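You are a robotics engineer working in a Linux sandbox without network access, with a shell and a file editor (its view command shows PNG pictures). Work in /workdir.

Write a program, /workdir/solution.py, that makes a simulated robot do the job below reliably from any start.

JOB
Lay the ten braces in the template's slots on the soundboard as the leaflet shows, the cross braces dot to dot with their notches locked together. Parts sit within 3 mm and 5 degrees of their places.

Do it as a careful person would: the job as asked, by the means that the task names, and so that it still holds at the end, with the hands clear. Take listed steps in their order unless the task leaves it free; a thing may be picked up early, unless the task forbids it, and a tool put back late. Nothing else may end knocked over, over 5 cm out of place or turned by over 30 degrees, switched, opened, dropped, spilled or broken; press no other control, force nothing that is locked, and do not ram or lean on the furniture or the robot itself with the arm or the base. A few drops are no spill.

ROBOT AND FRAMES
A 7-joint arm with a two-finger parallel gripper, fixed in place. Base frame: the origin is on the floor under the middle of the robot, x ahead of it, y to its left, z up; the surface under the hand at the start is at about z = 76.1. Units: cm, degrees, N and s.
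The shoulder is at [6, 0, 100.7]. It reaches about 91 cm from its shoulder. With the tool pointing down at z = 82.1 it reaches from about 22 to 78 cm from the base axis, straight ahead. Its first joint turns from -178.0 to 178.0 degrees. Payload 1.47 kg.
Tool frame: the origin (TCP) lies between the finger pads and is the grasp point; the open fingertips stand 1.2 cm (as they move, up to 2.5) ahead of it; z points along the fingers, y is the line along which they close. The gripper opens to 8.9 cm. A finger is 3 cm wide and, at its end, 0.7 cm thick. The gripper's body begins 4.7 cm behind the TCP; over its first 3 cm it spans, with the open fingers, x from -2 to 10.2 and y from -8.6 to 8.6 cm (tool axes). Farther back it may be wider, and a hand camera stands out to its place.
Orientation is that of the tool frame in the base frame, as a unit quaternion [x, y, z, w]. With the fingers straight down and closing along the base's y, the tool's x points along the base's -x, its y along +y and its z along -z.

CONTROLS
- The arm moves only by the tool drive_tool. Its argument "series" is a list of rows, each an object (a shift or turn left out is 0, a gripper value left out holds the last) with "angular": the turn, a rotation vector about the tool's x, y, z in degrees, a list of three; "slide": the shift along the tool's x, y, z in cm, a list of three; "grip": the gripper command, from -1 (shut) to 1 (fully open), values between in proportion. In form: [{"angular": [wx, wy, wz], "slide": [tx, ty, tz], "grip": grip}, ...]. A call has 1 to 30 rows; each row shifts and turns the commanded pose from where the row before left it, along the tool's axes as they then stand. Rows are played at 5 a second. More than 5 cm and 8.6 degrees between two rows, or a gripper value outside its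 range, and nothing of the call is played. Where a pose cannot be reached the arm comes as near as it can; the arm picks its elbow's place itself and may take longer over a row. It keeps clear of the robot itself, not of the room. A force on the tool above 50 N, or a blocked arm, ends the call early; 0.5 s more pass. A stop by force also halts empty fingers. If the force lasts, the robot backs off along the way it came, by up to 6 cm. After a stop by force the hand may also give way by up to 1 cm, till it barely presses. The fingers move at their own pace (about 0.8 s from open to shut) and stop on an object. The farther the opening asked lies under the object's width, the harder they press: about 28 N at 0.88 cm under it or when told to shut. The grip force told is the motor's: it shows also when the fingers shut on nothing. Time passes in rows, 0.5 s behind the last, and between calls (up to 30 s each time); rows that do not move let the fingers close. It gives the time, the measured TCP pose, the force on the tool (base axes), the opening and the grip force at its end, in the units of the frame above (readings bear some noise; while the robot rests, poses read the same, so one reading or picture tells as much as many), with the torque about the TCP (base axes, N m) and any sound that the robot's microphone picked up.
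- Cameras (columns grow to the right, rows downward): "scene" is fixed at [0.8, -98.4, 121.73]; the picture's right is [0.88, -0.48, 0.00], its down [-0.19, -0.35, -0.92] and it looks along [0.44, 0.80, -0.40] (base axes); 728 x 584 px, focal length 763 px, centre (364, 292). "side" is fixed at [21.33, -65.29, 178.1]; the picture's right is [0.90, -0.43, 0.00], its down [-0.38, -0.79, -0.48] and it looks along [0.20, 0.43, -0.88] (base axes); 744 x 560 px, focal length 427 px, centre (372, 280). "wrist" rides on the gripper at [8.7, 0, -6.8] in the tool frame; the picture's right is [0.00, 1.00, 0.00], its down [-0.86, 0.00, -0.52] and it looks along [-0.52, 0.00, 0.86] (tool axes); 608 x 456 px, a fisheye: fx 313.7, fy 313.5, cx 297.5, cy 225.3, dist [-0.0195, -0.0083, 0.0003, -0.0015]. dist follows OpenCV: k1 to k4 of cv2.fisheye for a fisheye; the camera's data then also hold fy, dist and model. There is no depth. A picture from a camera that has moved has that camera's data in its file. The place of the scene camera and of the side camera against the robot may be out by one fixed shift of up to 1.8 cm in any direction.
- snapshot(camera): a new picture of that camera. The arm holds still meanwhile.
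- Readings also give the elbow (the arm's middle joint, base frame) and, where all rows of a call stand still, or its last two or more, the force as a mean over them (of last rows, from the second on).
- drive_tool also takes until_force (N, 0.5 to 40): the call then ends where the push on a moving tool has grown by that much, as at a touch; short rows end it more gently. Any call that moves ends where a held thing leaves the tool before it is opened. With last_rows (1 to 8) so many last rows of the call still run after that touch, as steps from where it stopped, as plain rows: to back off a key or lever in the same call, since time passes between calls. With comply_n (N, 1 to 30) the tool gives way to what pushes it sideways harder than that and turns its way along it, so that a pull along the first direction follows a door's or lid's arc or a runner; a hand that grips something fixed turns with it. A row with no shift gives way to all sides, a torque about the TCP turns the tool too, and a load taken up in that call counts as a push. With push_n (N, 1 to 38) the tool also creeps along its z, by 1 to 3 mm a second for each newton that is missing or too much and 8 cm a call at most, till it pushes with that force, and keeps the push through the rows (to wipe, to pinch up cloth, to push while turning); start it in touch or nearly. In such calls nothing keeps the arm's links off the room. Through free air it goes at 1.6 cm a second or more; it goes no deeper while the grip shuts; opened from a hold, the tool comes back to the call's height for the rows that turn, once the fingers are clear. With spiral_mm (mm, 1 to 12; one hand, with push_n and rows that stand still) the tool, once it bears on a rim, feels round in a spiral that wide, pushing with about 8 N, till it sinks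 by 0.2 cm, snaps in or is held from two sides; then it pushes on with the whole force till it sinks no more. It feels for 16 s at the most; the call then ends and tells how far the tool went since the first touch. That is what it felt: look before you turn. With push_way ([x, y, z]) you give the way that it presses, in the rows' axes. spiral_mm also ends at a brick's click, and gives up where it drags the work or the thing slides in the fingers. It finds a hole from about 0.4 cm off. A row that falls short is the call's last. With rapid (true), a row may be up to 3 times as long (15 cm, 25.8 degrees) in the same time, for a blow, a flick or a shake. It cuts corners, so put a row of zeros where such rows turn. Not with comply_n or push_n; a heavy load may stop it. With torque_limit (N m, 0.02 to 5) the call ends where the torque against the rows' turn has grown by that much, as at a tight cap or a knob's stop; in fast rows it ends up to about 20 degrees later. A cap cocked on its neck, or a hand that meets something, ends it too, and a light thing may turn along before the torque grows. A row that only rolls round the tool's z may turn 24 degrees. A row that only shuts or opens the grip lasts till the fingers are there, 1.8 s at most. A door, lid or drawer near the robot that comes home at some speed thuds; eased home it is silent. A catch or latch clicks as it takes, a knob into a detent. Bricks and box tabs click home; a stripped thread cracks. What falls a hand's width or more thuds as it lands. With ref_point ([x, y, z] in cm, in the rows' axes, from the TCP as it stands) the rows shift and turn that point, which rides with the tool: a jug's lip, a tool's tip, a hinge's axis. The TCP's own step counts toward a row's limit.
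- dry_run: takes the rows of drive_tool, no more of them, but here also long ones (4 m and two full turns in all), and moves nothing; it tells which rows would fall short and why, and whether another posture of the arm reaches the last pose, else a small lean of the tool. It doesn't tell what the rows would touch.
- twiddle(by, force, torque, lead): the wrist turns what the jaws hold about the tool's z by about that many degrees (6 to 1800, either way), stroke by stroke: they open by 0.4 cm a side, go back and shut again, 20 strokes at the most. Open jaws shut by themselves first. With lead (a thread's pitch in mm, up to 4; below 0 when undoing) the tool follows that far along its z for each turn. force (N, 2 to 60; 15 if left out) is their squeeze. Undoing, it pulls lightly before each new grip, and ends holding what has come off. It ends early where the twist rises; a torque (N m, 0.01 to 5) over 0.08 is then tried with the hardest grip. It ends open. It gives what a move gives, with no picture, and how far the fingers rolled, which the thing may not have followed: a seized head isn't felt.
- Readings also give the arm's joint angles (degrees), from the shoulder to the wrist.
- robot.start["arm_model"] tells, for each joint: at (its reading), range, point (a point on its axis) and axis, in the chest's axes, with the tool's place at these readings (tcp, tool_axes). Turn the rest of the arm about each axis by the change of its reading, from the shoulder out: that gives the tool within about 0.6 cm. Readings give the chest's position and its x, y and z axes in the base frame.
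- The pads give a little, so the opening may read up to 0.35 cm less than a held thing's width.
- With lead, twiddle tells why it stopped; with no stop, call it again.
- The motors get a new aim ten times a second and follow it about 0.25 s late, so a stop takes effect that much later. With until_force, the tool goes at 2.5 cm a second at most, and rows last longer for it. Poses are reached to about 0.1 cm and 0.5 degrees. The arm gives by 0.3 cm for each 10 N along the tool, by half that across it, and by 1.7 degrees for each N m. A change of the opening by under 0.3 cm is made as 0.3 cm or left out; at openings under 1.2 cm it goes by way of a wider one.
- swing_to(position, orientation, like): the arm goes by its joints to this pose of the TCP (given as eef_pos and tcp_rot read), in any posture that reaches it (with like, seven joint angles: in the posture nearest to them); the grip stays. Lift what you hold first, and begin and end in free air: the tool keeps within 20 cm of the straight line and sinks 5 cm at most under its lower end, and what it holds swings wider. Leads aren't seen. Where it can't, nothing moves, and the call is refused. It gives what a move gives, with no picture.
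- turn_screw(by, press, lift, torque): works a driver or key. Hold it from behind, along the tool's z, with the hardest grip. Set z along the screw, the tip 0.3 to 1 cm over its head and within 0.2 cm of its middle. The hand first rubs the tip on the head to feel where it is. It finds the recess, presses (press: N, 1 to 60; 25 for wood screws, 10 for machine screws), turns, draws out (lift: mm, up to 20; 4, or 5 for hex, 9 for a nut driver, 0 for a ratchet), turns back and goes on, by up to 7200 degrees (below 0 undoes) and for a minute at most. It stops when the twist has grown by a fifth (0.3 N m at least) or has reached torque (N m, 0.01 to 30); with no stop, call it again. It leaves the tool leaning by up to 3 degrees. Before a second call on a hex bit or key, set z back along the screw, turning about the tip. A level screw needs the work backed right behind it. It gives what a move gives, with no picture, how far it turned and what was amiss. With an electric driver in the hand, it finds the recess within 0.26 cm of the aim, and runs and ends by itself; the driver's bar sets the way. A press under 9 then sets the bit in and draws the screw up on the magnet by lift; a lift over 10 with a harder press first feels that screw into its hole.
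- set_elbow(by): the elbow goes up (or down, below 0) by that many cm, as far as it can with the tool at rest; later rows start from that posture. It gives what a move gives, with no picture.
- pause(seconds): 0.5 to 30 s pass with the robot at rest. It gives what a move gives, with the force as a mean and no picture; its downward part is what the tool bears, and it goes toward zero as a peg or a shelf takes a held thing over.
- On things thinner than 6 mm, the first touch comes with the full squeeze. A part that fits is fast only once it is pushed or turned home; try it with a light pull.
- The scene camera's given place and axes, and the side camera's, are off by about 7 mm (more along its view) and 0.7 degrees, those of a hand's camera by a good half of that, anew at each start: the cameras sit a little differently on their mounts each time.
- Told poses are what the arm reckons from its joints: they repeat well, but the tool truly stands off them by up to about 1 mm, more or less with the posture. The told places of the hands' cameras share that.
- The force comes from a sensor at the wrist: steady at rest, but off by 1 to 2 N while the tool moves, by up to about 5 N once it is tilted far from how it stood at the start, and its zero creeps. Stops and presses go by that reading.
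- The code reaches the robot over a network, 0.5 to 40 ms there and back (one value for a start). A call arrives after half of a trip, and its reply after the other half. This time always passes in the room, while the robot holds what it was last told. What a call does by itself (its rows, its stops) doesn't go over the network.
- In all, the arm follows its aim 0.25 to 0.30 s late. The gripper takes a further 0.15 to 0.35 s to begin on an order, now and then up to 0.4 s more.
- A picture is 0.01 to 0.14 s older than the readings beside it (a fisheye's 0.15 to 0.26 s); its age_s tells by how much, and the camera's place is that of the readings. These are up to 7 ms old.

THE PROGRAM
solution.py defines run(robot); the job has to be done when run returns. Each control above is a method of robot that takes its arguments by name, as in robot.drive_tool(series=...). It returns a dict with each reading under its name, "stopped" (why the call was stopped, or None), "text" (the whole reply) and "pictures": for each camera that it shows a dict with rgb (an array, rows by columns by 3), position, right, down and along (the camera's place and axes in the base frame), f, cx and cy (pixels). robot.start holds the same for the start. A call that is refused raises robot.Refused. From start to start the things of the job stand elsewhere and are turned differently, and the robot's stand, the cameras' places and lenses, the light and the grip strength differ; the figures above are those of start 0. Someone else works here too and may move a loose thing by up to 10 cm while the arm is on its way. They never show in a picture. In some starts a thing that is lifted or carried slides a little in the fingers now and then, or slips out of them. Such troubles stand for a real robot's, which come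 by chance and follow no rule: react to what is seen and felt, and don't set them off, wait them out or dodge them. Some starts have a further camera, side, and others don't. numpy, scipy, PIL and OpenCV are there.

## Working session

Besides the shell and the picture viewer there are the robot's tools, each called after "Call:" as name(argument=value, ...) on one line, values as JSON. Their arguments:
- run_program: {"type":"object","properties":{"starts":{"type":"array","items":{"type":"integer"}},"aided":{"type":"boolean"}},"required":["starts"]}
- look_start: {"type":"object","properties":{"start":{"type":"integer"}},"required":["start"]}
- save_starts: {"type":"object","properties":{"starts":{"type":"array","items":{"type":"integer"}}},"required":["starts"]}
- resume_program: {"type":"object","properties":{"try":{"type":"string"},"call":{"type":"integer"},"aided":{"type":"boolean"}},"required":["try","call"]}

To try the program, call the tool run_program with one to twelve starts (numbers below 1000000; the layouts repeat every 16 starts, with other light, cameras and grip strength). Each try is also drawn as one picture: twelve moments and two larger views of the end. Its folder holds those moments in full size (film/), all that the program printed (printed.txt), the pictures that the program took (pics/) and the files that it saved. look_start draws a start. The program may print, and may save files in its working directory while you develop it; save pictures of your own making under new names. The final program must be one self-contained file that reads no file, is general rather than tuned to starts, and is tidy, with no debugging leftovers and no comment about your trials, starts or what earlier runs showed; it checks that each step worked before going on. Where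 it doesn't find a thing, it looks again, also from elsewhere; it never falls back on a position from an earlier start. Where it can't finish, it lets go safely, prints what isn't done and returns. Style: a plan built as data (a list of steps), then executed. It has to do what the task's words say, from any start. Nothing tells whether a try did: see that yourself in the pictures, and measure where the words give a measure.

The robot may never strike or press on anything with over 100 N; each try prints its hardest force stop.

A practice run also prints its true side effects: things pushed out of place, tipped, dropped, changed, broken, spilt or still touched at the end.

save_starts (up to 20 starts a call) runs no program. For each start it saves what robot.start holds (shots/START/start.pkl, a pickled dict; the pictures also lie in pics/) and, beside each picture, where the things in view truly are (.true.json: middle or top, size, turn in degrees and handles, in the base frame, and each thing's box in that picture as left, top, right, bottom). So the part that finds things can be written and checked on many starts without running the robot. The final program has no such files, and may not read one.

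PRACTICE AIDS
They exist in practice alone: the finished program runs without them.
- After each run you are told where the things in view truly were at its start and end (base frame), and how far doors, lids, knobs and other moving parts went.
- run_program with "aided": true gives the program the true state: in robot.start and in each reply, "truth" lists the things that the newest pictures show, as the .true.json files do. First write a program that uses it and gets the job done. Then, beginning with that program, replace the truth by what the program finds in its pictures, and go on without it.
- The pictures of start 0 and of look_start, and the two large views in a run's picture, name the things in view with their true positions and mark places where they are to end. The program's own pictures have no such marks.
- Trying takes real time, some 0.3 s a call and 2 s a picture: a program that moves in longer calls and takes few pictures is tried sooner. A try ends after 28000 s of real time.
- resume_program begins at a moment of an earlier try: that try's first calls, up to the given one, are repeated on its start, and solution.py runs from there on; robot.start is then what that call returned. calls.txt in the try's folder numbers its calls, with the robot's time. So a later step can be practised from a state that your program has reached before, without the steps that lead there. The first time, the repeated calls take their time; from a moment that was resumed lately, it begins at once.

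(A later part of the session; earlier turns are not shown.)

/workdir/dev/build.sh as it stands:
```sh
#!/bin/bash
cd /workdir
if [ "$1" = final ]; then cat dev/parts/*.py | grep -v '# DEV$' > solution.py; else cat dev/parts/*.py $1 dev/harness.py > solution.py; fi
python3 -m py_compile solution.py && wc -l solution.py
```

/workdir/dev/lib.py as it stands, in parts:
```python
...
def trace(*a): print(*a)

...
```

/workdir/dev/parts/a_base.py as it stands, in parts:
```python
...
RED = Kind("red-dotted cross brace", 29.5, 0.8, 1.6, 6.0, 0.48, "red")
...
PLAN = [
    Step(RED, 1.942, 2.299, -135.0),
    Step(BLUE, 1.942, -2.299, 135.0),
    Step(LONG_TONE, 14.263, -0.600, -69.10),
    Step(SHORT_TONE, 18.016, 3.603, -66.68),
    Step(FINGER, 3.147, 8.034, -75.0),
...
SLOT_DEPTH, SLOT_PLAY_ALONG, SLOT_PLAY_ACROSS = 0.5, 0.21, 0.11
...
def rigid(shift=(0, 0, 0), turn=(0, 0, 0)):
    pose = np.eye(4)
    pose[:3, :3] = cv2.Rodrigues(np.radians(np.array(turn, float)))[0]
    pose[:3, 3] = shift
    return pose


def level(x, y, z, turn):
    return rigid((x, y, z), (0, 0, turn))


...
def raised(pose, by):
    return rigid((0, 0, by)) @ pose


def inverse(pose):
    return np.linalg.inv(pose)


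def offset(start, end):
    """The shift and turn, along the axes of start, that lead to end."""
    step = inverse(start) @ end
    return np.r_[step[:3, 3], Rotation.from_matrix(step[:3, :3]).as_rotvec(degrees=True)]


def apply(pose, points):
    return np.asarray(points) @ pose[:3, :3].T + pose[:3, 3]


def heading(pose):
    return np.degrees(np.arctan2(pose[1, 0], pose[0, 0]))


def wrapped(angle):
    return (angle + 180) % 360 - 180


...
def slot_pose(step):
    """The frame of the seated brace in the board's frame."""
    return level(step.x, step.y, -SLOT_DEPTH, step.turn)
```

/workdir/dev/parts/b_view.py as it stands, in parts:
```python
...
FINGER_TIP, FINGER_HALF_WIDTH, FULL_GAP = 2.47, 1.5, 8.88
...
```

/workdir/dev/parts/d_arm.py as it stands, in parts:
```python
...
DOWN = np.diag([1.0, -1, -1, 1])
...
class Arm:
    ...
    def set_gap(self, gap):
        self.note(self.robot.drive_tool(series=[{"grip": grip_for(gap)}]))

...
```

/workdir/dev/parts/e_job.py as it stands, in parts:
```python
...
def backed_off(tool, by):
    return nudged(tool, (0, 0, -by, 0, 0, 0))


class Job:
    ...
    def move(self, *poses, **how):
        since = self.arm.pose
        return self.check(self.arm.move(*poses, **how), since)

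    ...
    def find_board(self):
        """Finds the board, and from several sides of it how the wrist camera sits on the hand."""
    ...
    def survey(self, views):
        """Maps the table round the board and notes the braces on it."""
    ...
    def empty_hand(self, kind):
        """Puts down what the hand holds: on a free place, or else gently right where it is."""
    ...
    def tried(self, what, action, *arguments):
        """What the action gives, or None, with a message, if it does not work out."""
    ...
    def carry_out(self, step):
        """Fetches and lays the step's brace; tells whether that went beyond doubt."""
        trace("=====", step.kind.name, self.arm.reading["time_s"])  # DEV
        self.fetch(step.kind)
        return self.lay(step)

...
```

```bash
cd /workdir; for d in runs/042_start*; do echo $d; sed -n '/pushed/,$p' $d/trace.txt | grep -v "STOPPED drive_tool the push\|END" | sed 's/  */ /g' | cut -c1-130; done
```

```text
runs/042_start48
[49|13] pushed 1 1.5 False (38, [76.0, 77.8], 0.34)
[54|13] closed 1.27 [-0.057 0.465 3.261] (37, [76.0, 77.8], 0.34)
[55|13] E True 0.84 (39, [76.0, 77.8], 0.34)
[57|13] after (40, [76.0, 77.8], 0.34)
[62|13] closed 1.32 [0.049 0.458 3.271] (39, [76.0, 77.8], 0.34)
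[63|13] E True 0.0 (40, [76.0, 77.8], 0.34)
[65|13] after (40, [76.0, 77.8], 0.35)
[70|13] closed 1.27 [0.035 0.472 3.281] (38, [76.0, 77.8], 0.27)
[71|13] E True 0.0 (40, [76.0, 77.8], 0.35)
[73|13] after (39, [76.0, 77.8], 0.34)
runs/042_start49
[57|15] pushed -1 1.5 False (21, [76.1, 77.8], -0.2)
[60|15] pushed -1 1.7 False (37, [76.0, 77.8], -0.3)
[65|15] closed 1.37 [ 0.01 -0.403 3.204] (38, [76.0, 77.8], -0.3)
[68|15] B 0.35 True [ 0.022 -2.063 3.644] (40, [76.0, 77.8], -0.3)
[70|15] after (41, [76.0, 77.8], -0.3)
[75|15] closed 1.41 [ 0.05 -0.413 3.224] (39, [76.0, 77.8], -0.3)
[78|15] B 0.35 True [ 0.072 -2.103 3.664] (40, [76.0, 77.8], -0.3)
[80|15] after (40, [76.0, 77.8], -0.3)
[85|15] closed 1.41 [ 0.02 -0.403 3.194] (39, [76.0, 77.8], -0.3)
[88|15] B 0.35 True [ 0.062 -2.043 3.624] (40, [76.0, 77.8], -0.3)
[90|15] after (40, [76.0, 77.8], -0.3)
runs/042_start50
[56|14] pushed 1 1.5 False (38, [76.0, 77.8], 0.35)
[61|14] closed 1.33 [0.047 0.462 3.262] (37, [76.0, 77.8], 0.35)
[64|14] B 0.35 True [0.042 1.799 3.372] (40, [76.0, 77.8], 0.35)
[66|14] after (40, [76.0, 77.8], 0.35)
[71|14] closed 1.36 [0.033 0.448 3.252] (39, [76.0, 77.8], 0.35)
[74|14] B 0.35 True [-0.007 1.764 3.312] (40, [76.0, 77.8], 0.35)
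[76|14] after (40, [76.0, 77.8], 0.35)
[81|14] closed 1.36 [-0.023 0.491 3.252] (39, [76.0, 77.8], 0.35)
[84|14] B 0.35 True [-0. 1.841 3.422] (40, [76.0, 77.8], 0.35)
[86|14] after (40, [76.0, 77.8], 0.35)
runs/042_start51
[57|16] pushed -1 1.5 False (23, [76.1, 77.9], -0.19)
[60|16] pushed -1 1.7 False (38, [76.0, 77.8], -0.26)
[65|16] closed 1.36 [ 0.073 -0.378 3.12 ] (38, [76.0, 77.8], -0.26)
[68|16] B 0.55 True [ 0.138 -2.195 3.79 ] (40, [76.0, 77.8], -0.26)
[70|16] after (40, [76.0, 77.8], -0.26)
[75|16] closed 1.36 [-0.033 -0.399 3.15 ] (39, [76.0, 77.8], -0.26)
[78|16] B 0.55 True [-0.003 -2.167 3.76 ] (40, [76.0, 77.8], -0.26)
[80|16] after (40, [76.0, 77.8], -0.26)
[85|16] closed 1.36 [ 0.002 -0.392 3.13 ] (39, [76.0, 77.8], -0.26)
[88|16] B 0.55 True [ 0.039 -2.167 3.75 ] (40, [76.0, 77.8], -0.26)
[90|16] after (40, [76.0, 77.8], -0.26)
runs/042_start52
[50|13] pushed 1 1.5 False (41, [76.0, 77.7], 0.33)
[55|13] closed 1.35 [-0.022 0.387 3.301] (40, [76.0, 77.7], 0.33)
[58|13] STOPPED drive_tool stopped in row 14: the force on the tool passed its limit at 50 N (the readings are from after the stop
[58|13] B 0.55 True [0.086 2.167 3.791] (80, [76.4, 77.4], 0.33)
[60|13] after (60, [76.1, 77.6], 0.33)
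[65|13] closed 0.92 [0.108 0.467 3.851] (25, [76.0, 77.8], 0.23)
[68|13] B 0.55 True [0.076 1.937 3.531] (40, [76.0, 77.8], 0.33)
[70|13] after (40, [76.0, 77.8], 0.33)
[75|13] closed 1.35 [0.018 0.387 3.331] (39, [76.0, 77.8], 0.33)
[78|13] B 0.55 True [0.026 1.787 3.511] (40, [76.0, 77.8], 0.33)
[80|13] after (40, [76.0, 77.8], 0.33)
runs/042_start53
[58|16] pushed 1 1.5 False (38, [76.0, 77.8], 0.25)
[63|16] closed 1.36 [0.034 0.439 3.252] (37, [76.0, 77.8], 0.25)
[66|16] B 0.55 True [0.068 2.002 3.492] (40, [76.0, 77.8], 0.32)
[68|16] after (40, [76.0, 77.8], 0.32)
[73|16] closed 1.36 [-0.001 0.446 3.272] (38, [76.0, 77.8], 0.32)
[76|16] B 0.55 True [-0.003 1.959 3.472] (40, [76.0, 77.8], 0.32)
[78|16] after (40, [76.0, 77.8], 0.32)
[83|16] closed 1.31 [0.013 0.446 3.242] (37, [76.0, 77.8], 0.32)
[86|16] B 0.55 True [0.054 2.1 3.722] (38, [76.0, 77.8], 0.32)
[88|16] after (38, [76.0, 77.8], 0.32)
runs/042_start55
[55|14] pushed 1 1.5 False (38, [76.0, 77.8], 0.32)
[60|14] closed 1.32 [0.069 0.414 3.268] (38, [76.0, 77.8], 0.32)
[63|14] STOPPED drive_tool stopped in row 12: the force on the tool passed its limit at 50 N (the readings are from after the stop
[63|14] B 0.35 True [0.039 1.828 3.488] (35, [76.0, 77.8], 0.25)
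[65|14] after (38, [76.0, 77.8], 0.25)
[70|14] closed 1.28 [0.062 0.477 3.308] (38, [76.0, 77.8], 0.25)
[73|14] B 0.35 True [-0.003 1.786 3.278] (40, [76.0, 77.8], 0.32)
[75|14] after (40, [76.0, 77.8], 0.32)
[80|14] closed 1.36 [0.034 0.435 3.278] (39, [76.0, 77.8], 0.32)
[83|14] B 0.35 True [0.075 1.892 3.248] (40, [76.0, 77.8], 0.32)
[85|14] after (41, [76.0, 77.7], 0.39)
runs/042_start57
[51|13] pushed 1 1.5 False (38, [76.0, 77.8], 0.2)
[56|13] closed 1.36 [-0.059 0.378 3.034] (38, [76.0, 77.8], 0.2)
[59|13] B 0.7 True [0.046 2.198 3.604] (40, [76.0, 77.8], 0.3)
[61|13] after (40, [76.0, 77.8], 0.3)
[66|13] closed 1.33 [-0.049 0.378 3.094] (39, [76.0, 77.8], 0.3)
[69|13] B 0.7 True [-0.024 2.158 3.624] (40, [76.0, 77.8], 0.3)
[71|13] after (41, [76.0, 77.8], 0.3)
[76|13] closed 1.36 [-0.009 0.378 3.054] (39, [76.0, 77.8], 0.3)
[79|13] B 0.7 True [-0.004 2.178 3.644] (40, [76.0, 77.8], 0.3)
[81|13] after (41, [76.0, 77.8], 0.3)
```

```bash
cd /workdir; cat > dev/x_lean.py <<'E'

def run(robot):
    job = Job(robot)
    job.survey(job.find_board())
    arm = job.arm
    rng = np.random.default_rng(int(abs(robot.start["eef_pos"][0] * 100 + robot.start["eef_pos"][1] * 1e4)))
    step = PLAN[0]
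    job.carry_out(step)
    def T():
        t = [t for t in arm.reading['truth'] if t['name'].startswith('red')]
        return t and (t[0]['tilt'], t[0]['foot_top_z'], round(float(apply(inverse(seat), t[0]['centre'])[1]), 2))
    seat = job.board @ slot_pose(step)
    if abs(wrapped(heading(seat) - heading(arm.pose))) > 90: seat = seat @ level(0, 0, 0, 180)
    def at(y, h, x=0, roll=0): return seat @ rigid((x, y, SLOT_DEPTH + h), (roll, 0, 0)) @ DOWN @ rigid((0, 0, -FINGER_TIP))
    def by(*v): return rigid(seat[:3, :3] @ v) @ arm.aim
    way = rng.choice([-1, 1])
    for variant in list(rng.permutation(8)) + list(rng.permutation(8)):
        arm.set_gap(3)
        job.move(at(0, 3))
        for far in (1.5, 1.7, 1.9):
            if T()[0] > 30: break
            job.move(at(0, 0.85), step=0.5)
            job.move(at(way * far, 0.85), step=0.2, force=10)
            job.move(at(way * 0.3, 0.85), at(way * 0.3, 3))
        t0 = T()
        if t0[0] > 80: break
        way = np.sign(t0[2])
        out = []
        if variant in (0, 1):
            job.move(at(way * 0.2, 0.25), step=0.4, force=5)
            job.move(at(-way * 0.4, 0.25), step=0.2, force=3)
            st = job.move(by(0, -way * 0.7, 0.7 * variant), step=0.1, force=20)
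            out += [bool(st), T()]
            job.move(by(0, way * 0.5, 0))
        elif variant in (2, 3, 4):
            x = -10.5 if variant == 4 else 0
            job.move(at(way * 0.35, 3, x))
            job.move(at(way * 0.35, 0.55 if variant == 2 else 0.2, x), step=0.4, force=5)
            arm.set_gap(0); out += [arm.gap, T()]
            if variant == 3:
                job.move(by(0.4, 0, 0), by(-0.4, 0, 0.05), by(0.4, 0, 0.1), by(-0.4, 0, 0.15), by(0, 0, 0.2), step=0.4); out += [arm.gap, T()]
            start = arm.aim
            st = job.move(by(0, -way * 0.2, 0.7), step=0.1, force=25); out += [bool(st), arm.gap, T()]
            if arm.gap > 0.5: job.move(start, step=0.1, force=4)
            arm.set_gap(3)
        else:
            roll = -way * (40, 30, 20)[variant - 5]
            arm.set_gap(1.5)
            goal = at(way * (0.38, 0.33, 0.3)[variant - 5], 0.8, 0, roll)
            job.move(backed_off(goal, 4)); job.move(backed_off(goal, 1.0))
            st = job.move(backed_off(goal, -0.8), step=0.1, force=3)
            out += [bool(st), (inverse(seat) @ arm.pose @ rigid((0, 0, FINGER_TIP)))[1:3, 3].round(2) - (0, 0.5)]
            arm.set_gap(0); out += [arm.gap, T()]
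            start = arm.aim
            st = job.move(backed_off(arm.aim, 1.0), step=0.1, force=25); out += [bool(st), arm.gap, T()]
            if arm.gap > 0.5:
                job.move(at(0, 0.9), step=0.3); out += [T()]
                job.move(at(0, 0.1), step=0.1, force=3)
            arm.set_gap(2)
            job.move(backed_off(arm.aim, 3))
        job.move(raised(arm.aim, 2.5))
        trace("V", variant, t0[0], *out, "=>", T())
E
dev/build.sh dev/x_lean.py
```

```text
1877 solution.py
```

Call:
run_program(starts=[48,49,51,52], aided=true)

```text
start 48: the program ran to its end; ended at 128 s after 77 calls; force stops 0; side effects: none; picture: runs/043_start48/film.png
truly, at the start (base frame, cm): red-dotted cross brace middle [46.1, 29.1, 74.8], turned -7.0 degrees; blue-dotted cross brace middle [37.8, 22.1, 74.8], turned 10.0 degrees; long tone bar middle [45.5, 45.5, 74.7], turned 54.0 degrees; short tone bar middle [57.5, -46.6, 74.7], turned -170.0 degrees; wide transverse brace middle [35.1, -35.6, 74.8], turned -7.0 degrees; narrow transverse brace middle [70.9, -33.5, 74.7], turned 26.0 degrees; finger brace middle [40.3, -56.9, 74.7], turned 50.0 degrees; finger brace middle [25.9, -41.3, 74.7], turned 145.0 degrees; finger brace middle [39.9, -50.9, 74.7], turned 95.0 degrees; finger brace middle [30.3, -30.3, 74.7], turned -36.0 degrees
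truly, at the end (base frame, cm): red-dotted cross brace middle [39.7, -3.9, 76.9], turned -45.0 degrees; blue-dotted cross brace middle [37.8, 22.1, 74.8], turned 10.0 degrees; long tone bar middle [45.5, 45.5, 74.7], turned 54.0 degrees; short tone bar middle [57.5, -46.6, 74.7], turned -170.0 degrees; wide transverse brace middle [35.1, -35.6, 74.8], turned -7.0 degrees; narrow transverse brace middle [70.9, -33.5, 74.7], turned 26.0 degrees; finger brace middle [40.3, -56.9, 74.7], turned 50.0 degrees; finger brace middle [25.9, -41.3, 74.7], turned 145.0 degrees; finger brace middle [39.9, -50.9, 74.7], turned 95.0 degrees; finger brace middle [30.3, -30.3, 74.7], turned -36.0 degrees; leaflet middle [75.8, 1.8, 87.3], turned -77.0 degrees

start 49: the program ran to its end; ended at 233 s after 145 calls; force stops 1, the hardest at 50 N; side effects: none; picture: runs/043_start49/film.png
truly, at the start (base frame, cm): red-dotted cross brace middle [12.0, 51.3, 74.8], turned 40.0 degrees; blue-dotted cross brace middle [17.6, 64.5, 74.8], turned 48.0 degrees; long tone bar middle [6.1, 71.6, 74.7], turned -51.0 degrees; short tone bar middle [74.6, 0.1, 74.7], turned -159.0 degrees; wide transverse brace middle [67.6, 23.9, 74.8], turned 54.0 degrees; narrow transverse brace middle [53.2, 0.0, 74.7], turned -13.0 degrees; finger brace middle [78.7, 22.2, 74.7], turned 8.0 degrees; finger brace middle [28.8, 21.5, 74.7], turned 31.0 degrees; finger brace middle [50.8, 10.7, 74.7], turned -155.0 degrees; finger brace middle [34.0, 14.6, 74.7], turned -51.0 degrees
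truly, at the end (base frame, cm): red-dotted cross brace middle [34.3, 35.3, 76.9], turned 0.0 degrees; blue-dotted cross brace middle [17.6, 64.5, 74.8], turned 48.0 degrees; long tone bar middle [6.1, 71.6, 74.7], turned -51.0 degrees; short tone bar middle [74.6, 0.1, 74.7], turned -159.0 degrees; wide transverse brace middle [67.6, 23.9, 74.8], turned 54.0 degrees; narrow transverse brace middle [53.2, 0.0, 74.7], turned -13.0 degrees; finger brace middle [78.7, 22.2, 74.7], turned 8.0 degrees; finger brace middle [28.8, 21.5, 74.7], turned 31.0 degrees; finger brace middle [50.8, 10.7, 74.7], turned -155.0 degrees; finger brace middle [34.0, 14.6, 74.7], turned -51.0 degrees; leaflet middle [60.1, 61.1, 87.3], turned -30.0 degrees

start 51: the program ran to its end; ended at 102 s after 65 calls; force stops 0; side effects: none; picture: runs/043_start51/film.png
truly, at the start (base frame, cm): red-dotted cross brace middle [49.1, 32.2, 74.8], turned -1.0 degrees; blue-dotted cross brace middle [53.4, 39.3, 74.8], turned 6.0 degrees; long tone bar middle [64.5, 52.6, 74.7], turned 96.0 degrees; short tone bar middle [44.4, -29.8, 74.7], turned -164.0 degrees; wide transverse brace middle [66.7, -29.5, 74.8], turned -147.0 degrees; narrow transverse brace middle [48.6, -39.9, 74.7], turned -7.0 degrees; finger brace middle [29.8, -3.0, 74.7], turned -31.0 degrees; finger brace middle [32.4, -21.3, 74.7], turned 107.0 degrees; finger brace middle [68.3, -42.4, 74.7], turned 124.0 degrees; finger brace middle [30.3, -43.4, 74.7], turned 87.0 degrees
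truly, at the end (base frame, cm): red-dotted cross brace middle [43.9, 5.4, 76.9], turned -44.0 degrees; blue-dotted cross brace middle [53.4, 39.3, 74.8], turned 6.0 degrees; long tone bar middle [64.5, 52.6, 74.7], turned 96.0 degrees; short tone bar middle [44.4, -29.8, 74.7], turned -164.0 degrees; wide transverse brace middle [66.7, -29.5, 74.8], turned -147.0 degrees; narrow transverse brace middle [48.6, -39.9, 74.7], turned -7.0 degrees; finger brace middle [29.8, -3.0, 74.7], turned -31.0 degrees; finger brace middle [32.4, -21.3, 74.7], turned 107.0 degrees; finger brace middle [68.3, -42.4, 74.7], turned 124.0 degrees; finger brace middle [30.3, -43.4, 74.7], turned 87.0 degrees; leaflet middle [80.3, 1.4, 87.3], turned -79.0 degrees

start 52: the program crashed; ended at 57 s after 34 calls; force stops 0; side effects: none; picture: runs/043_start52/film.png
truly, at the start (base frame, cm): red-dotted cross brace middle [24.0, 50.3, 74.8], turned 45.0 degrees; blue-dotted cross brace middle [19.1, 51.8, 74.8], turned 45.0 degrees; long tone bar middle [19.3, 70.9, 74.7], turned -79.0 degrees; short tone bar middle [83.2, 13.4, 74.7], turned -153.0 degrees; wide transverse brace middle [65.4, 10.8, 74.8], turned 40.0 degrees; narrow transverse brace middle [59.8, -3.3, 74.7], turned -51.0 degrees; finger brace middle [36.0, 14.5, 74.7], turned -80.0 degrees; finger brace middle [56.9, -7.6, 74.7], turned 159.0 degrees; finger brace middle [41.6, 6.6, 74.7], turned 153.0 degrees; finger brace middle [82.6, 3.6, 74.7], turned -55.0 degrees; leaflet middle [66.9, 45.2, 87.3], turned -48.0 degrees
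truly, at the end (base frame, cm): red-dotted cross brace middle [25.7, 48.9, 74.8], turned 41.0 degrees; blue-dotted cross brace middle [19.1, 51.8, 74.8], turned 45.0 degrees; long tone bar middle [19.3, 70.9, 74.7], turned -79.0 degrees; short tone bar middle [83.2, 13.4, 74.7], turned -153.0 degrees; wide transverse brace middle [65.4, 10.8, 74.8], turned 40.0 degrees; narrow transverse brace middle [59.8, -3.3, 74.7], turned -51.0 degrees; finger brace middle [36.0, 14.5, 74.7], turned -80.0 degrees; finger brace middle [56.9, -7.6, 74.7], turned 159.0 degrees; finger brace middle [41.6, 6.6, 74.7], turned 153.0 degrees; finger brace middle [82.6, 3.6, 74.7], turned -55.0 degrees; leaflet middle [66.9, 45.2, 87.3], turned -48.0 degrees
Traceback (most recent call last):
  File "solution.py", line 1873, in run
    try: _run(_REC)
         ~~~~^^^^^^
  File "solution.py", line 1788, in run
    job.carry_out(step)
    ~~~~~~~~~~~~~^^^^^^
  File "solution.py", line 1758, in carry_out
    return self.lay(step)
           ~~~~~~~~^^^^^^
  File "solution.py", line 1697, in lay
    self.travel(self.board @ seat @ beside @ inverse(self.in_hand))
    ~~~~~~~~~~~^^^^^^^^^^^^^^^^^^^^^^^^^^^^^^^^^^^^^^^^^^^^^^^^^^^^
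  File "solution.py", line 1160, in travel
    (self.carry if self.held else self.swing)(joints)
    ~~~~~~~~~~~~~~~~~~~~~~~~~~~~~~~~~~~~~~~~~^^^^^^^^
  File "solution.py", line 1137, in carry
    stopped = self.move(*(self.arm.forward(stop)[0] for stop in stops[1:]), step=2.4)
  File "solution.py", line 1126, in move
    return self.check(self.arm.move(*poses, **how), since)
           ~~~~~~~~~~^^^^^^^^^^^^^^^^^^^^^^^^^^^^^^^^^^^^^
  File "solution.py", line 1121, in check
    raise Trouble("it slipped out of the fingers")
<run_path>.Trouble: it slipped out of the fingers
```

```bash
cd /workdir; for d in runs/043_start*; do echo $d; grep " V \|50 N" $d/trace.txt | sed 's/  */ /g' | cut -c1-230; done
```

```text
runs/043_start48
[59|14] V 2 36 1.13 (38, [76.0, 77.8], 0.33) True 0.0 (73, [76.3, 77.5], 0.33) => (60, [76.1, 77.6], 0.26)
[66|14] V 1 60 False (14, [76.4, 78.2], -0.02) => (65, [76.2, 77.6], 0.33)
[75|14] V 3 65 1.75 (58, [76.1, 77.7], 0.33) 1.37 (51, [76.1, 77.7], 0.26) True 0.0 (82, [76.4, 77.4], 0.4) => (90, [76.5, 77.3], 0.62)
runs/043_start49
[65|15] STOPPED drive_tool stopped in row 8: the force on the tool passed its limit at 50 N (the readings are from after the stop); the commanded pose is now the measured one
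[68|15] V 6 39 True [-0.27 0.7 ] 0.85 (40, [76.0, 77.8], -0.31) True 0.81 (39, [76.0, 77.8], -0.31) (40, [76.0, 77.8], -0.31) => (60, [76.1, 77.6], -0.31)
[75|15] V 0 60 True (63, [76.2, 77.6], -0.31) => (60, [76.1, 77.6], -0.31)
[86|15] V 5 60 True [-0.51 0.92] 0.0 (53, [76.2, 77.9], -0.21) True 0.0 (61, [76.1, 77.6], -0.31) => (61, [76.1, 77.6], -0.31)
[97|15] V 7 61 True [-0.32 0.87] 0.0 (50, [76.2, 77.9], -0.21) True 0.0 (61, [76.1, 77.6], -0.31) => (61, [76.1, 77.6], -0.31)
[106|15] V 4 61 0.81 (3, [76.1, 77.7], -0.11) False 0.81 (2, [76.5, 78.2], -0.11) => (0, [76.1, 77.7], -0.01)
[119|15] V 3 39 1.33 (38, [76.0, 77.8], -0.31) 1.26 (38, [76.0, 77.8], -0.31) True 1.11 (38, [76.0, 77.8], -0.31) => (39, [76.0, 77.8], -0.31)
[128|15] V 2 39 1.07 (39, [76.0, 77.8], -0.31) True 1.07 (38, [76.0, 77.8], -0.31) => (40, [76.0, 77.8], -0.31)
[135|15] V 1 40 False (40, [76.0, 77.8], -0.31) => (40, [76.0, 77.8], -0.31)
[143|15] V 2 40 0.0 (90, [76.5, 77.3], -0.11) False 0.0 (90, [76.5, 77.3], -0.11) => (90, [76.5, 77.3], -0.11)
runs/043_start51
[63|16] V 2 39 0.0 (88, [76.5, 77.4], -0.46) True 0.0 (88, [76.5, 77.4], -0.46) => (88, [76.5, 77.4], -0.46)
runs/043_start52
```

```bash
cd /workdir; cat > dev/x_lean.py <<'E'

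def run(robot):
    job = Job(robot)
    job.survey(job.find_board())
    arm = job.arm
    rng = np.random.default_rng(int(abs(robot.start["eef_pos"][0] * 100 + robot.start["eef_pos"][1] * 1e4)))
    step = PLAN[0]
    for _ in range(3):
        if step not in job.seated: job.tried("x", job.carry_out, step); job.empty_hand(RED)
    def T():
        t = [t for t in arm.reading['truth'] if t['name'].startswith('red')]
        return t and (t[0]['tilt'], t[0]['foot_top_z'], round(float(apply(inverse(seat), t[0]['centre'])[1]), 2))
    seat = job.board @ slot_pose(step)
    if abs(wrapped(heading(seat) - heading(arm.pose))) > 90: seat = seat @ level(0, 0, 0, 180)
    def at(y, h, x=0, roll=0): return seat @ rigid((x, y, SLOT_DEPTH + h), (roll, 0, 0)) @ DOWN @ rigid((0, 0, -FINGER_TIP))
    def by(*v): return rigid(seat[:3, :3] @ v) @ arm.aim
    way = rng.choice([-1, 1])
    V = [(10.5, 0.2, 0.35), (12, 0.12, 0.3), (13, 0.1, 0.2), (10.5, 0.2, -0.3), (12, 0.12, -0.3)]
    for variant in [v for _ in range(4) for v in rng.permutation(len(V))]:
        arm.set_gap(3)
        job.move(at(0, 3))
        for far in (1.5, 1.7, 1.9):
            if T()[0] > 30: break
            job.move(at(0, 0.85), step=0.5)
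            job.move(at(way * far, 0.85), step=0.2, force=10)
            job.move(at(way * 0.3, 0.85), at(way * 0.3, 3))
        t0 = T()
        if t0[0] > 80: break
        way = np.sign(t0[2])
        out = []
        x, h, y = V[variant]
        job.move(at(way * y, 3, -x))
        job.move(at(way * y, -0.4, -x), step=0.15, force=3); job.move(raised(arm.aim, h))
        arm.set_gap(0); out += [arm.gap, T()]
        start = arm.aim
        st = job.move(by(0, 0, 0.8), step=0.1, force=25); out += [bool(st), arm.gap, T()]
        if arm.gap > 0.5: job.move(at(0, 0.05, -x), step=0.1, force=4)
        arm.set_gap(3)
        job.move(raised(arm.aim, 2.5))
        trace("V", V[variant], t0[0], *out, "=>", T())
E
dev/build.sh dev/x_lean.py
```

```text
1855 solution.py
```

Call:
run_program(starts=[48,49,51,53], aided=true)

```text
start 48: the program ran to its end; ended at 215 s after 117 calls; force stops 1, the hardest at 50 N; side effects: none; picture: runs/044_start48/film.png
truly, at the start (base frame, cm): red-dotted cross brace middle [46.1, 29.1, 74.8], turned -7.0 degrees; blue-dotted cross brace middle [37.8, 22.1, 74.8], turned 10.0 degrees; long tone bar middle [45.5, 45.5, 74.7], turned 54.0 degrees; short tone bar middle [57.5, -46.6, 74.7], turned -170.0 degrees; wide transverse brace middle [35.1, -35.6, 74.8], turned -7.0 degrees; narrow transverse brace middle [70.9, -33.5, 74.7], turned 26.0 degrees; finger brace middle [40.3, -56.9, 74.7], turned 50.0 degrees; finger brace middle [25.9, -41.3, 74.7], turned 145.0 degrees; finger brace middle [39.9, -50.9, 74.7], turned 95.0 degrees; finger brace middle [30.3, -30.3, 74.7], turned -36.0 degrees
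truly, at the end (base frame, cm): red-dotted cross brace middle [39.5, -4.0, 76.9], turned -47.0 degrees; blue-dotted cross brace middle [37.8, 22.1, 74.8], turned 10.0 degrees; long tone bar middle [45.5, 45.5, 74.7], turned 54.0 degrees; short tone bar middle [57.5, -46.6, 74.7], turned -170.0 degrees; wide transverse brace middle [35.1, -35.6, 74.8], turned -7.0 degrees; narrow transverse brace middle [70.9, -33.5, 74.7], turned 26.0 degrees; finger brace middle [40.3, -56.9, 74.7], turned 50.0 degrees; finger brace middle [25.9, -41.3, 74.7], turned 145.0 degrees; finger brace middle [39.9, -50.9, 74.7], turned 95.0 degrees; finger brace middle [30.3, -30.3, 74.7], turned -36.0 degrees; leaflet middle [75.8, 1.8, 87.3], turned -77.0 degrees

start 49: the program ran to its end; ended at 191 s after 102 calls; force stops 0; side effects: none; picture: runs/044_start49/film.png
truly, at the start (base frame, cm): red-dotted cross brace middle [12.0, 51.3, 74.8], turned 40.0 degrees; blue-dotted cross brace middle [17.6, 64.5, 74.8], turned 48.0 degrees; long tone bar middle [6.1, 71.6, 74.7], turned -51.0 degrees; short tone bar middle [74.6, 0.1, 74.7], turned -159.0 degrees; wide transverse brace middle [67.6, 23.9, 74.8], turned 54.0 degrees; narrow transverse brace middle [53.2, 0.0, 74.7], turned -13.0 degrees; finger brace middle [78.7, 22.2, 74.7], turned 8.0 degrees; finger brace middle [28.8, 21.5, 74.7], turned 31.0 degrees; finger brace middle [50.8, 10.7, 74.7], turned -155.0 degrees; finger brace middle [34.0, 14.6, 74.7], turned -51.0 degrees
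truly, at the end (base frame, cm): red-dotted cross brace middle [34.3, 35.0, 76.9], turned 2.0 degrees; blue-dotted cross brace middle [17.6, 64.5, 74.8], turned 48.0 degrees; long tone bar middle [6.1, 71.6, 74.7], turned -51.0 degrees; short tone bar middle [74.6, 0.1, 74.7], turned -159.0 degrees; wide transverse brace middle [67.6, 23.9, 74.8], turned 54.0 degrees; narrow transverse brace middle [53.2, 0.0, 74.7], turned -13.0 degrees; finger brace middle [78.7, 22.2, 74.7], turned 8.0 degrees; finger brace middle [28.8, 21.5, 74.7], turned 31.0 degrees; finger brace middle [50.8, 10.7, 74.7], turned -155.0 degrees; finger brace middle [34.0, 14.6, 74.7], turned -51.0 degrees; leaflet middle [60.1, 61.1, 87.3], turned -30.0 degrees

start 51: the program ran to its end; ended at 167 s after 90 calls; force stops 0; side effects: none; picture: runs/044_start51/film.png
truly, at the start (base frame, cm): red-dotted cross brace middle [49.1, 32.2, 74.8], turned -1.0 degrees; blue-dotted cross brace middle [53.4, 39.3, 74.8], turned 6.0 degrees; long tone bar middle [64.5, 52.6, 74.7], turned 96.0 degrees; short tone bar middle [44.4, -29.8, 74.7], turned -164.0 degrees; wide transverse brace middle [66.7, -29.5, 74.8], turned -147.0 degrees; narrow transverse brace middle [48.6, -39.9, 74.7], turned -7.0 degrees; finger brace middle [29.8, -3.0, 74.7], turned -31.0 degrees; finger brace middle [32.4, -21.3, 74.7], turned 107.0 degrees; finger brace middle [68.3, -42.4, 74.7], turned 124.0 degrees; finger brace middle [30.3, -43.4, 74.7], turned 87.0 degrees
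truly, at the end (base frame, cm): red-dotted cross brace middle [44.0, 5.5, 76.9], turned -45.0 degrees; blue-dotted cross brace middle [53.4, 39.3, 74.8], turned 6.0 degrees; long tone bar middle [64.5, 52.6, 74.7], turned 96.0 degrees; short tone bar middle [44.4, -29.8, 74.7], turned -164.0 degrees; wide transverse brace middle [66.7, -29.5, 74.8], turned -147.0 degrees; narrow transverse brace middle [48.6, -39.9, 74.7], turned -7.0 degrees; finger brace middle [29.8, -3.0, 74.7], turned -31.0 degrees; finger brace middle [32.4, -21.3, 74.7], turned 107.0 degrees; finger brace middle [68.3, -42.4, 74.7], turned 124.0 degrees; finger brace middle [30.3, -43.4, 74.7], turned 87.0 degrees; leaflet middle [80.3, 1.4, 87.3], turned -79.0 degrees

start 53: the program ran to its end; ended at 336 s after 177 calls; force stops 1, the hardest at 50 N; side effects: none; picture: runs/044_start53/film.png
truly, at the start (base frame, cm): red-dotted cross brace middle [42.1, 18.2, 74.8], turned -172.0 degrees; blue-dotted cross brace middle [41.0, 24.1, 74.8], turned -3.0 degrees; long tone bar middle [54.3, 35.0, 74.7], turned -36.0 degrees; short tone bar middle [56.1, -57.4, 74.7], turned -120.0 degrees; wide transverse brace middle [49.5, -37.8, 74.8], turned 2.0 degrees; narrow transverse brace middle [66.9, -49.8, 74.7], turned 103.0 degrees; finger brace middle [37.6, -44.4, 74.7], turned -84.0 degrees; finger brace middle [28.2, -45.8, 74.7], turned -88.0 degrees; finger brace middle [41.4, -47.1, 74.7], turned 72.0 degrees; finger brace middle [25.2, -38.8, 74.7], turned 77.0 degrees; leaflet middle [76.8, -18.8, 87.3], turned -84.0 degrees
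truly, at the end (base frame, cm): red-dotted cross brace middle [40.0, -8.5, 77.3], turned -43.0 degrees; blue-dotted cross brace middle [41.0, 24.1, 74.8], turned -3.0 degrees; long tone bar middle [54.3, 35.0, 74.7], turned -36.0 degrees; short tone bar middle [56.1, -57.4, 74.7], turned -120.0 degrees; wide transverse brace middle [49.5, -37.8, 74.8], turned 2.0 degrees; narrow transverse brace middle [66.9, -49.8, 74.7], turned 103.0 degrees; finger brace middle [37.6, -44.4, 74.7], turned -84.0 degrees; finger brace middle [28.2, -45.8, 74.7], turned -88.0 degrees; finger brace middle [41.4, -47.1, 74.7], turned 72.0 degrees; finger brace middle [25.2, -38.8, 74.7], turned 77.0 degrees; leaflet middle [76.8, -18.8, 87.3], turned -84.0 degrees
```

```bash
cd /workdir; for d in runs/044_start*; do echo $d; grep " V \|50 N" $d/trace.txt | sed 's/  */ /g' | cut -c1-200; done
```

```text
runs/044_start48
[58|14] V (12, 0.12, 0.3) 38 1.15 (38, [76.0, 77.8], 0.34) True 0.0 (39, [76.0, 77.8], 0.34) => (40, [76.0, 77.8], 0.34)
[67|14] V (13, 0.1, 0.2) 40 1.13 (39, [76.0, 77.8], 0.34) True 0.0 (39, [76.0, 77.8], 0.34) => (40, [76.0, 77.8], 0.34)
[77|14] V (10.5, 0.2, -0.3) 40 1.13 (38, [76.0, 77.8], 0.34) True 1.03 (37, [76.0, 77.8], 0.27) => (38, [76.0, 77.8], 0.27)
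[84|14] STOPPED drive_tool stopped in row 8: the force on the tool passed its limit at 50 N (the readings are from after the stop); the commanded pose is now the measured one
[87|14] V (12, 0.12, -0.3) 38 1.13 (37, [76.0, 77.8], 0.27) True 1.03 (36, [76.0, 77.8], 0.27) => (39, [76.0, 77.8], 0.34)
[97|14] V (10.5, 0.2, 0.35) 39 1.15 (38, [76.0, 77.8], 0.34) True 1.08 (37, [76.0, 77.8], 0.34) => (60, [76.1, 77.6], 0.34)
[106|14] V (13, 0.1, 0.2) 60 0.89 (24, [76.0, 77.8], 0.27) True 0.0 (36, [76.0, 77.8], 0.27) => (39, [76.0, 77.8], 0.34)
[115|14] V (12, 0.12, 0.3) 39 1.15 (39, [76.0, 77.8], 0.34) True 0.0 (90, [76.5, 77.3], 0.41) => (90, [76.5, 77.3], 0.41)
runs/044_start49
[70|16] V (10.5, 0.2, 0.35) 39 1.26 (38, [76.0, 77.8], -0.3) True 1.07 (38, [76.0, 77.8], -0.3) => (39, [76.0, 77.8], -0.3)
[80|16] V (12, 0.12, -0.3) 39 1.26 (35, [76.0, 77.8], -0.3) True 1.11 (37, [76.0, 77.8], -0.3) => (39, [76.0, 77.8], -0.3)
[90|16] V (10.5, 0.2, -0.3) 39 1.37 (35, [76.0, 77.8], -0.3) True 1.11 (37, [76.0, 77.8], -0.3) => (39, [76.0, 77.8], -0.3)
[100|16] V (13, 0.1, 0.2) 39 1.11 (39, [76.0, 77.8], -0.3) True 0.96 (38, [76.0, 77.8], -0.3) => (90, [76.5, 77.3], -0.4)
runs/044_start51
[63|13] V (10.5, 0.2, 0.35) 39 1.27 (39, [76.0, 77.8], -0.26) True 1.04 (38, [76.0, 77.8], -0.26) => (39, [76.0, 77.8], -0.26)
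[72|13] V (13, 0.1, 0.2) 39 1.12 (39, [76.0, 77.8], -0.26) True 0.0 (33, [76.1, 77.9], -0.26) => (39, [76.0, 77.8], -0.26)
[82|13] V (10.5, 0.2, -0.3) 39 0.84 (2, [76.2, 77.8], 0.09) False 0.8 (2, [77.0, 78.7], 0.3) => (0, [76.1, 77.7], -0.05)
runs/044_start53
[62|14] V (10.5, 0.2, -0.3) 38 1.28 (37, [76.0, 77.8], 0.24) True 1.09 (36, [76.0, 77.8], 0.24) => (38, [76.0, 77.8], 0.31)
[72|14] V (12, 0.12, -0.3) 38 0.8 (1, [76.2, 77.8], -0.04) False 0.8 (1, [76.9, 78.6], -0.4) => (61, [76.1, 77.6], 0.24)
[82|14] V (12, 0.12, 0.3) 61 1.15 (36, [76.0, 77.8], 0.24) True 1.04 (37, [76.0, 77.8], 0.24) => (39, [76.0, 77.8], 0.24)
[92|14] V (10.5, 0.2, 0.35) 39 1.28 (38, [76.0, 77.8], 0.24) True 1.09 (37, [76.0, 77.8], 0.24) => (39, [76.0, 77.8], 0.31)
[102|14] V (13, 0.1, 0.2) 39 1.12 (37, [76.0, 77.8], 0.24) True 0.91 (37, [76.0, 77.8], 0.31) => (38, [76.0, 77.8], 0.31)
[112|14] V (12, 0.12, 0.3) 38 1.2 (38, [76.0, 77.8], 0.31) True 1.09 (37, [76.0, 77.8], 0.31) => (41, [76.0, 77.7], 0.31)
[122|14] V (13, 0.1, 0.2) 41 1.12 (37, [76.0, 77.8], 0.31) True 1.04 (37, [76.0, 77.8], 0.31) => (41, [76.0, 77.7], 0.31)
[129|14] STOPPED drive_tool stopped in row 9: the force on the tool passed its limit at 50 N (the readings are from after the stop); the commanded pose is now the measured one
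[132|14] V (10.5, 0.2, -0.3) 41 1.28 (41, [76.0, 77.7], 0.31) True 1.04 (35, [76.0, 77.8], 0.24) => (38, [76.0, 77.8], 0.31)
[142|14] V (12, 0.12, -0.3) 38 0.88 (19, [76.1, 77.8], -0.11) False 0.83 (18, [76.3, 78.1], -0.18) => (0, [76.1, 77.7], 0.1)
[155|14] V (10.5, 0.2, 0.35) 38 1.25 (38, [76.0, 77.8], 0.24) True 1.09 (37, [76.0, 77.8], 0.24) => (39, [76.0, 77.8], 0.24)
[165|14] V (13, 0.1, 0.2) 39 1.12 (38, [76.0, 77.8], 0.24) True 0.99 (37, [76.0, 77.8], 0.24) => (39, [76.0, 77.8], 0.31)
[175|14] V (10.5, 0.2, -0.3) 39 0.8 (1, [76.2, 77.8], -0.04) False 0.8 (1, [76.9, 78.5], -0.32) => (180, [76.5, 78.1], 1.09)
```

```bash
cd /workdir; python3 - <<'E'
s=open('dev/x_lean.py').read()
a=s.index("    V = [")
s=s[:a]+'''    V = [("grip", 10.5, -0.3, 0), ("grip", 10.5, -0.6, 0), ("grip", 0, -0.5, 0), ("push", 10.5, 0, 0), ("push", 10.5, 0, 0.35), ("push", 0, 0, 0.2), ("push", 10.5, 0, 0.7)]
    for variant in [v for _ in range(4) for v in rng.permutation(len(V))]:
        arm.set_gap(3)
        job.move(at(0, 3))
        for far in (1.5, 1.7, 1.9):
            if T()[0] > 30: break
            job.move(at(0, 0.85), step=0.5)
            job.move(at(way * far, 0.85), step=0.2, force=10)
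            job.move(at(way * 0.3, 0.85), at(way * 0.3, 3))
        t0 = T()
        if t0[0] > 80: break
        way = np.sign(t0[2])
        out = []
        how, x, y, up = V[variant]
        arm.set_gap(3.8 if how == "grip" else 3)
        job.move(at(way * y, 3, -x))
        job.move(at(way * y, -0.4, -x), step=0.15, force=3); job.move(raised(arm.aim, 0.15))
        if how == "grip":
            arm.set_gap(0); out += [arm.gap, T(), arm.reading["ft_force"]]
            job.move(by(0, -way * y, 0), step=0.2)
            arm.set_gap(3)
        else:
            job.move(by(0, -way * 0.3, 0))
            st = job.move(by(0, -way * 0.85, 0.85 * up), step=0.1, force=28); out += [bool(st), T(), offset(seat, arm.pose)[1:3].round(2)]
            job.move(by(0, way * 0.7, 0))
        job.move(raised(arm.aim, 2.5))
        trace("V", V[variant], t0[0], *out, "=>", T())
'''
open('dev/x_lean.py','w').write(s)
E
dev/build.sh dev/x_lean.py
```

```text
1859 solution.py
```

Call:
run_program(starts=[48,49,51,53], aided=true)

```text
start 48: the program ran to its end; ended at 269 s after 155 calls; force stops 1, the hardest at 50 N; side effects: none; picture: runs/045_start48/film.png
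truly, at the start (base frame, cm): red-dotted cross brace middle [46.1, 29.1, 74.8], turned -7.0 degrees; blue-dotted cross brace middle [37.8, 22.1, 74.8], turned 10.0 degrees; long tone bar middle [45.5, 45.5, 74.7], turned 54.0 degrees; short tone bar middle [57.5, -46.6, 74.7], turned -170.0 degrees; wide transverse brace middle [35.1, -35.6, 74.8], turned -7.0 degrees; narrow transverse brace middle [70.9, -33.5, 74.7], turned 26.0 degrees; finger brace middle [40.3, -56.9, 74.7], turned 50.0 degrees; finger brace middle [25.9, -41.3, 74.7], turned 145.0 degrees; finger brace middle [39.9, -50.9, 74.7], turned 95.0 degrees; finger brace middle [30.3, -30.3, 74.7], turned -36.0 degrees
truly, at the end (base frame, cm): red-dotted cross brace middle [39.3, -4.0, 76.9], turned -43.0 degrees; blue-dotted cross brace middle [37.8, 22.1, 74.8], turned 10.0 degrees; long tone bar middle [45.5, 45.5, 74.7], turned 54.0 degrees; short tone bar middle [57.5, -46.6, 74.7], turned -170.0 degrees; wide transverse brace middle [35.1, -35.6, 74.8], turned -7.0 degrees; narrow transverse brace middle [70.9, -33.5, 74.7], turned 26.0 degrees; finger brace middle [40.3, -56.9, 74.7], turned 50.0 degrees; finger brace middle [25.9, -41.3, 74.7], turned 145.0 degrees; finger brace middle [39.9, -50.9, 74.7], turned 95.0 degrees; finger brace middle [30.3, -30.3, 74.7], turned -36.0 degrees; leaflet middle [75.8, 1.8, 87.3], turned -77.0 degrees

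start 49: the program ran to its end; ended at 661 s after 374 calls; force stops 0; side effects: none; picture: runs/045_start49/film.png
truly, at the start (base frame, cm): red-dotted cross brace middle [12.0, 51.3, 74.8], turned 40.0 degrees; blue-dotted cross brace middle [17.6, 64.5, 74.8], turned 48.0 degrees; long tone bar middle [6.1, 71.6, 74.7], turned -51.0 degrees; short tone bar middle [74.6, 0.1, 74.7], turned -159.0 degrees; wide transverse brace middle [67.6, 23.9, 74.8], turned 54.0 degrees; narrow transverse brace middle [53.2, 0.0, 74.7], turned -13.0 degrees; finger brace middle [78.7, 22.2, 74.7], turned 8.0 degrees; finger brace middle [28.8, 21.5, 74.7], turned 31.0 degrees; finger brace middle [50.8, 10.7, 74.7], turned -155.0 degrees; finger brace middle [34.0, 14.6, 74.7], turned -51.0 degrees
truly, at the end (base frame, cm): red-dotted cross brace middle [34.3, 35.3, 76.9], turned 0.0 degrees; blue-dotted cross brace middle [17.6, 64.5, 74.8], turned 48.0 degrees; long tone bar middle [6.1, 71.6, 74.7], turned -51.0 degrees; short tone bar middle [74.6, 0.1, 74.7], turned -159.0 degrees; wide transverse brace middle [67.6, 23.9, 74.8], turned 54.0 degrees; narrow transverse brace middle [53.2, 0.0, 74.7], turned -13.0 degrees; finger brace middle [78.7, 22.2, 74.7], turned 8.0 degrees; finger brace middle [28.8, 21.5, 74.7], turned 31.0 degrees; finger brace middle [50.8, 10.7, 74.7], turned -155.0 degrees; finger brace middle [34.0, 14.6, 74.7], turned -51.0 degrees; leaflet middle [60.1, 61.1, 87.3], turned -30.0 degrees

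start 51: the program ran to its end; ended at 566 s after 318 calls; force stops 2, the hardest at 50 N; side effects: none; picture: runs/045_start51/film.png
truly, at the start (base frame, cm): red-dotted cross brace middle [49.1, 32.2, 74.8], turned -1.0 degrees; blue-dotted cross brace middle [53.4, 39.3, 74.8], turned 6.0 degrees; long tone bar middle [64.5, 52.6, 74.7], turned 96.0 degrees; short tone bar middle [44.4, -29.8, 74.7], turned -164.0 degrees; wide transverse brace middle [66.7, -29.5, 74.8], turned -147.0 degrees; narrow transverse brace middle [48.6, -39.9, 74.7], turned -7.0 degrees; finger brace middle [29.8, -3.0, 74.7], turned -31.0 degrees; finger brace middle [32.4, -21.3, 74.7], turned 107.0 degrees; finger brace middle [68.3, -42.4, 74.7], turned 124.0 degrees; finger brace middle [30.3, -43.4, 74.7], turned 87.0 degrees
truly, at the end (base frame, cm): red-dotted cross brace middle [42.8, 4.6, 76.9], turned -53.0 degrees; blue-dotted cross brace middle [53.4, 39.3, 74.8], turned 6.0 degrees; long tone bar middle [64.5, 52.6, 74.7], turned 96.0 degrees; short tone bar middle [44.4, -29.8, 74.7], turned -164.0 degrees; wide transverse brace middle [66.7, -29.5, 74.8], turned -147.0 degrees; narrow transverse brace middle [48.6, -39.9, 74.7], turned -7.0 degrees; finger brace middle [29.8, -3.0, 74.7], turned -31.0 degrees; finger brace middle [32.4, -21.3, 74.7], turned 107.0 degrees; finger brace middle [68.3, -42.4, 74.7], turned 124.0 degrees; finger brace middle [30.3, -43.4, 74.7], turned 87.0 degrees; leaflet middle [80.3, 1.4, 87.3], turned -79.0 degrees

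start 53: the program ran to its end; ended at 638 s after 350 calls; force stops 0; side effects: none; picture: runs/045_start53/film.png
truly, at the start (base frame, cm): red-dotted cross brace middle [42.1, 18.2, 74.8], turned -172.0 degrees; blue-dotted cross brace middle [41.0, 24.1, 74.8], turned -3.0 degrees; long tone bar middle [54.3, 35.0, 74.7], turned -36.0 degrees; short tone bar middle [56.1, -57.4, 74.7], turned -120.0 degrees; wide transverse brace middle [49.5, -37.8, 74.8], turned 2.0 degrees; narrow transverse brace middle [66.9, -49.8, 74.7], turned 103.0 degrees; finger brace middle [37.6, -44.4, 74.7], turned -84.0 degrees; finger brace middle [28.2, -45.8, 74.7], turned -88.0 degrees; finger brace middle [41.4, -47.1, 74.7], turned 72.0 degrees; finger brace middle [25.2, -38.8, 74.7], turned 77.0 degrees; leaflet middle [76.8, -18.8, 87.3], turned -84.0 degrees
truly, at the end (base frame, cm): red-dotted cross brace middle [39.4, -9.0, 76.9], turned -45.0 degrees; blue-dotted cross brace middle [41.0, 24.1, 74.8], turned -3.0 degrees; long tone bar middle [54.3, 35.0, 74.7], turned -36.0 degrees; short tone bar middle [56.1, -57.4, 74.7], turned -120.0 degrees; wide transverse brace middle [49.5, -37.8, 74.8], turned 2.0 degrees; narrow transverse brace middle [66.9, -49.8, 74.7], turned 103.0 degrees; finger brace middle [37.6, -44.4, 74.7], turned -84.0 degrees; finger brace middle [28.2, -45.8, 74.7], turned -88.0 degrees; finger brace middle [41.4, -47.1, 74.7], turned 72.0 degrees; finger brace middle [25.2, -38.8, 74.7], turned 77.0 degrees
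```

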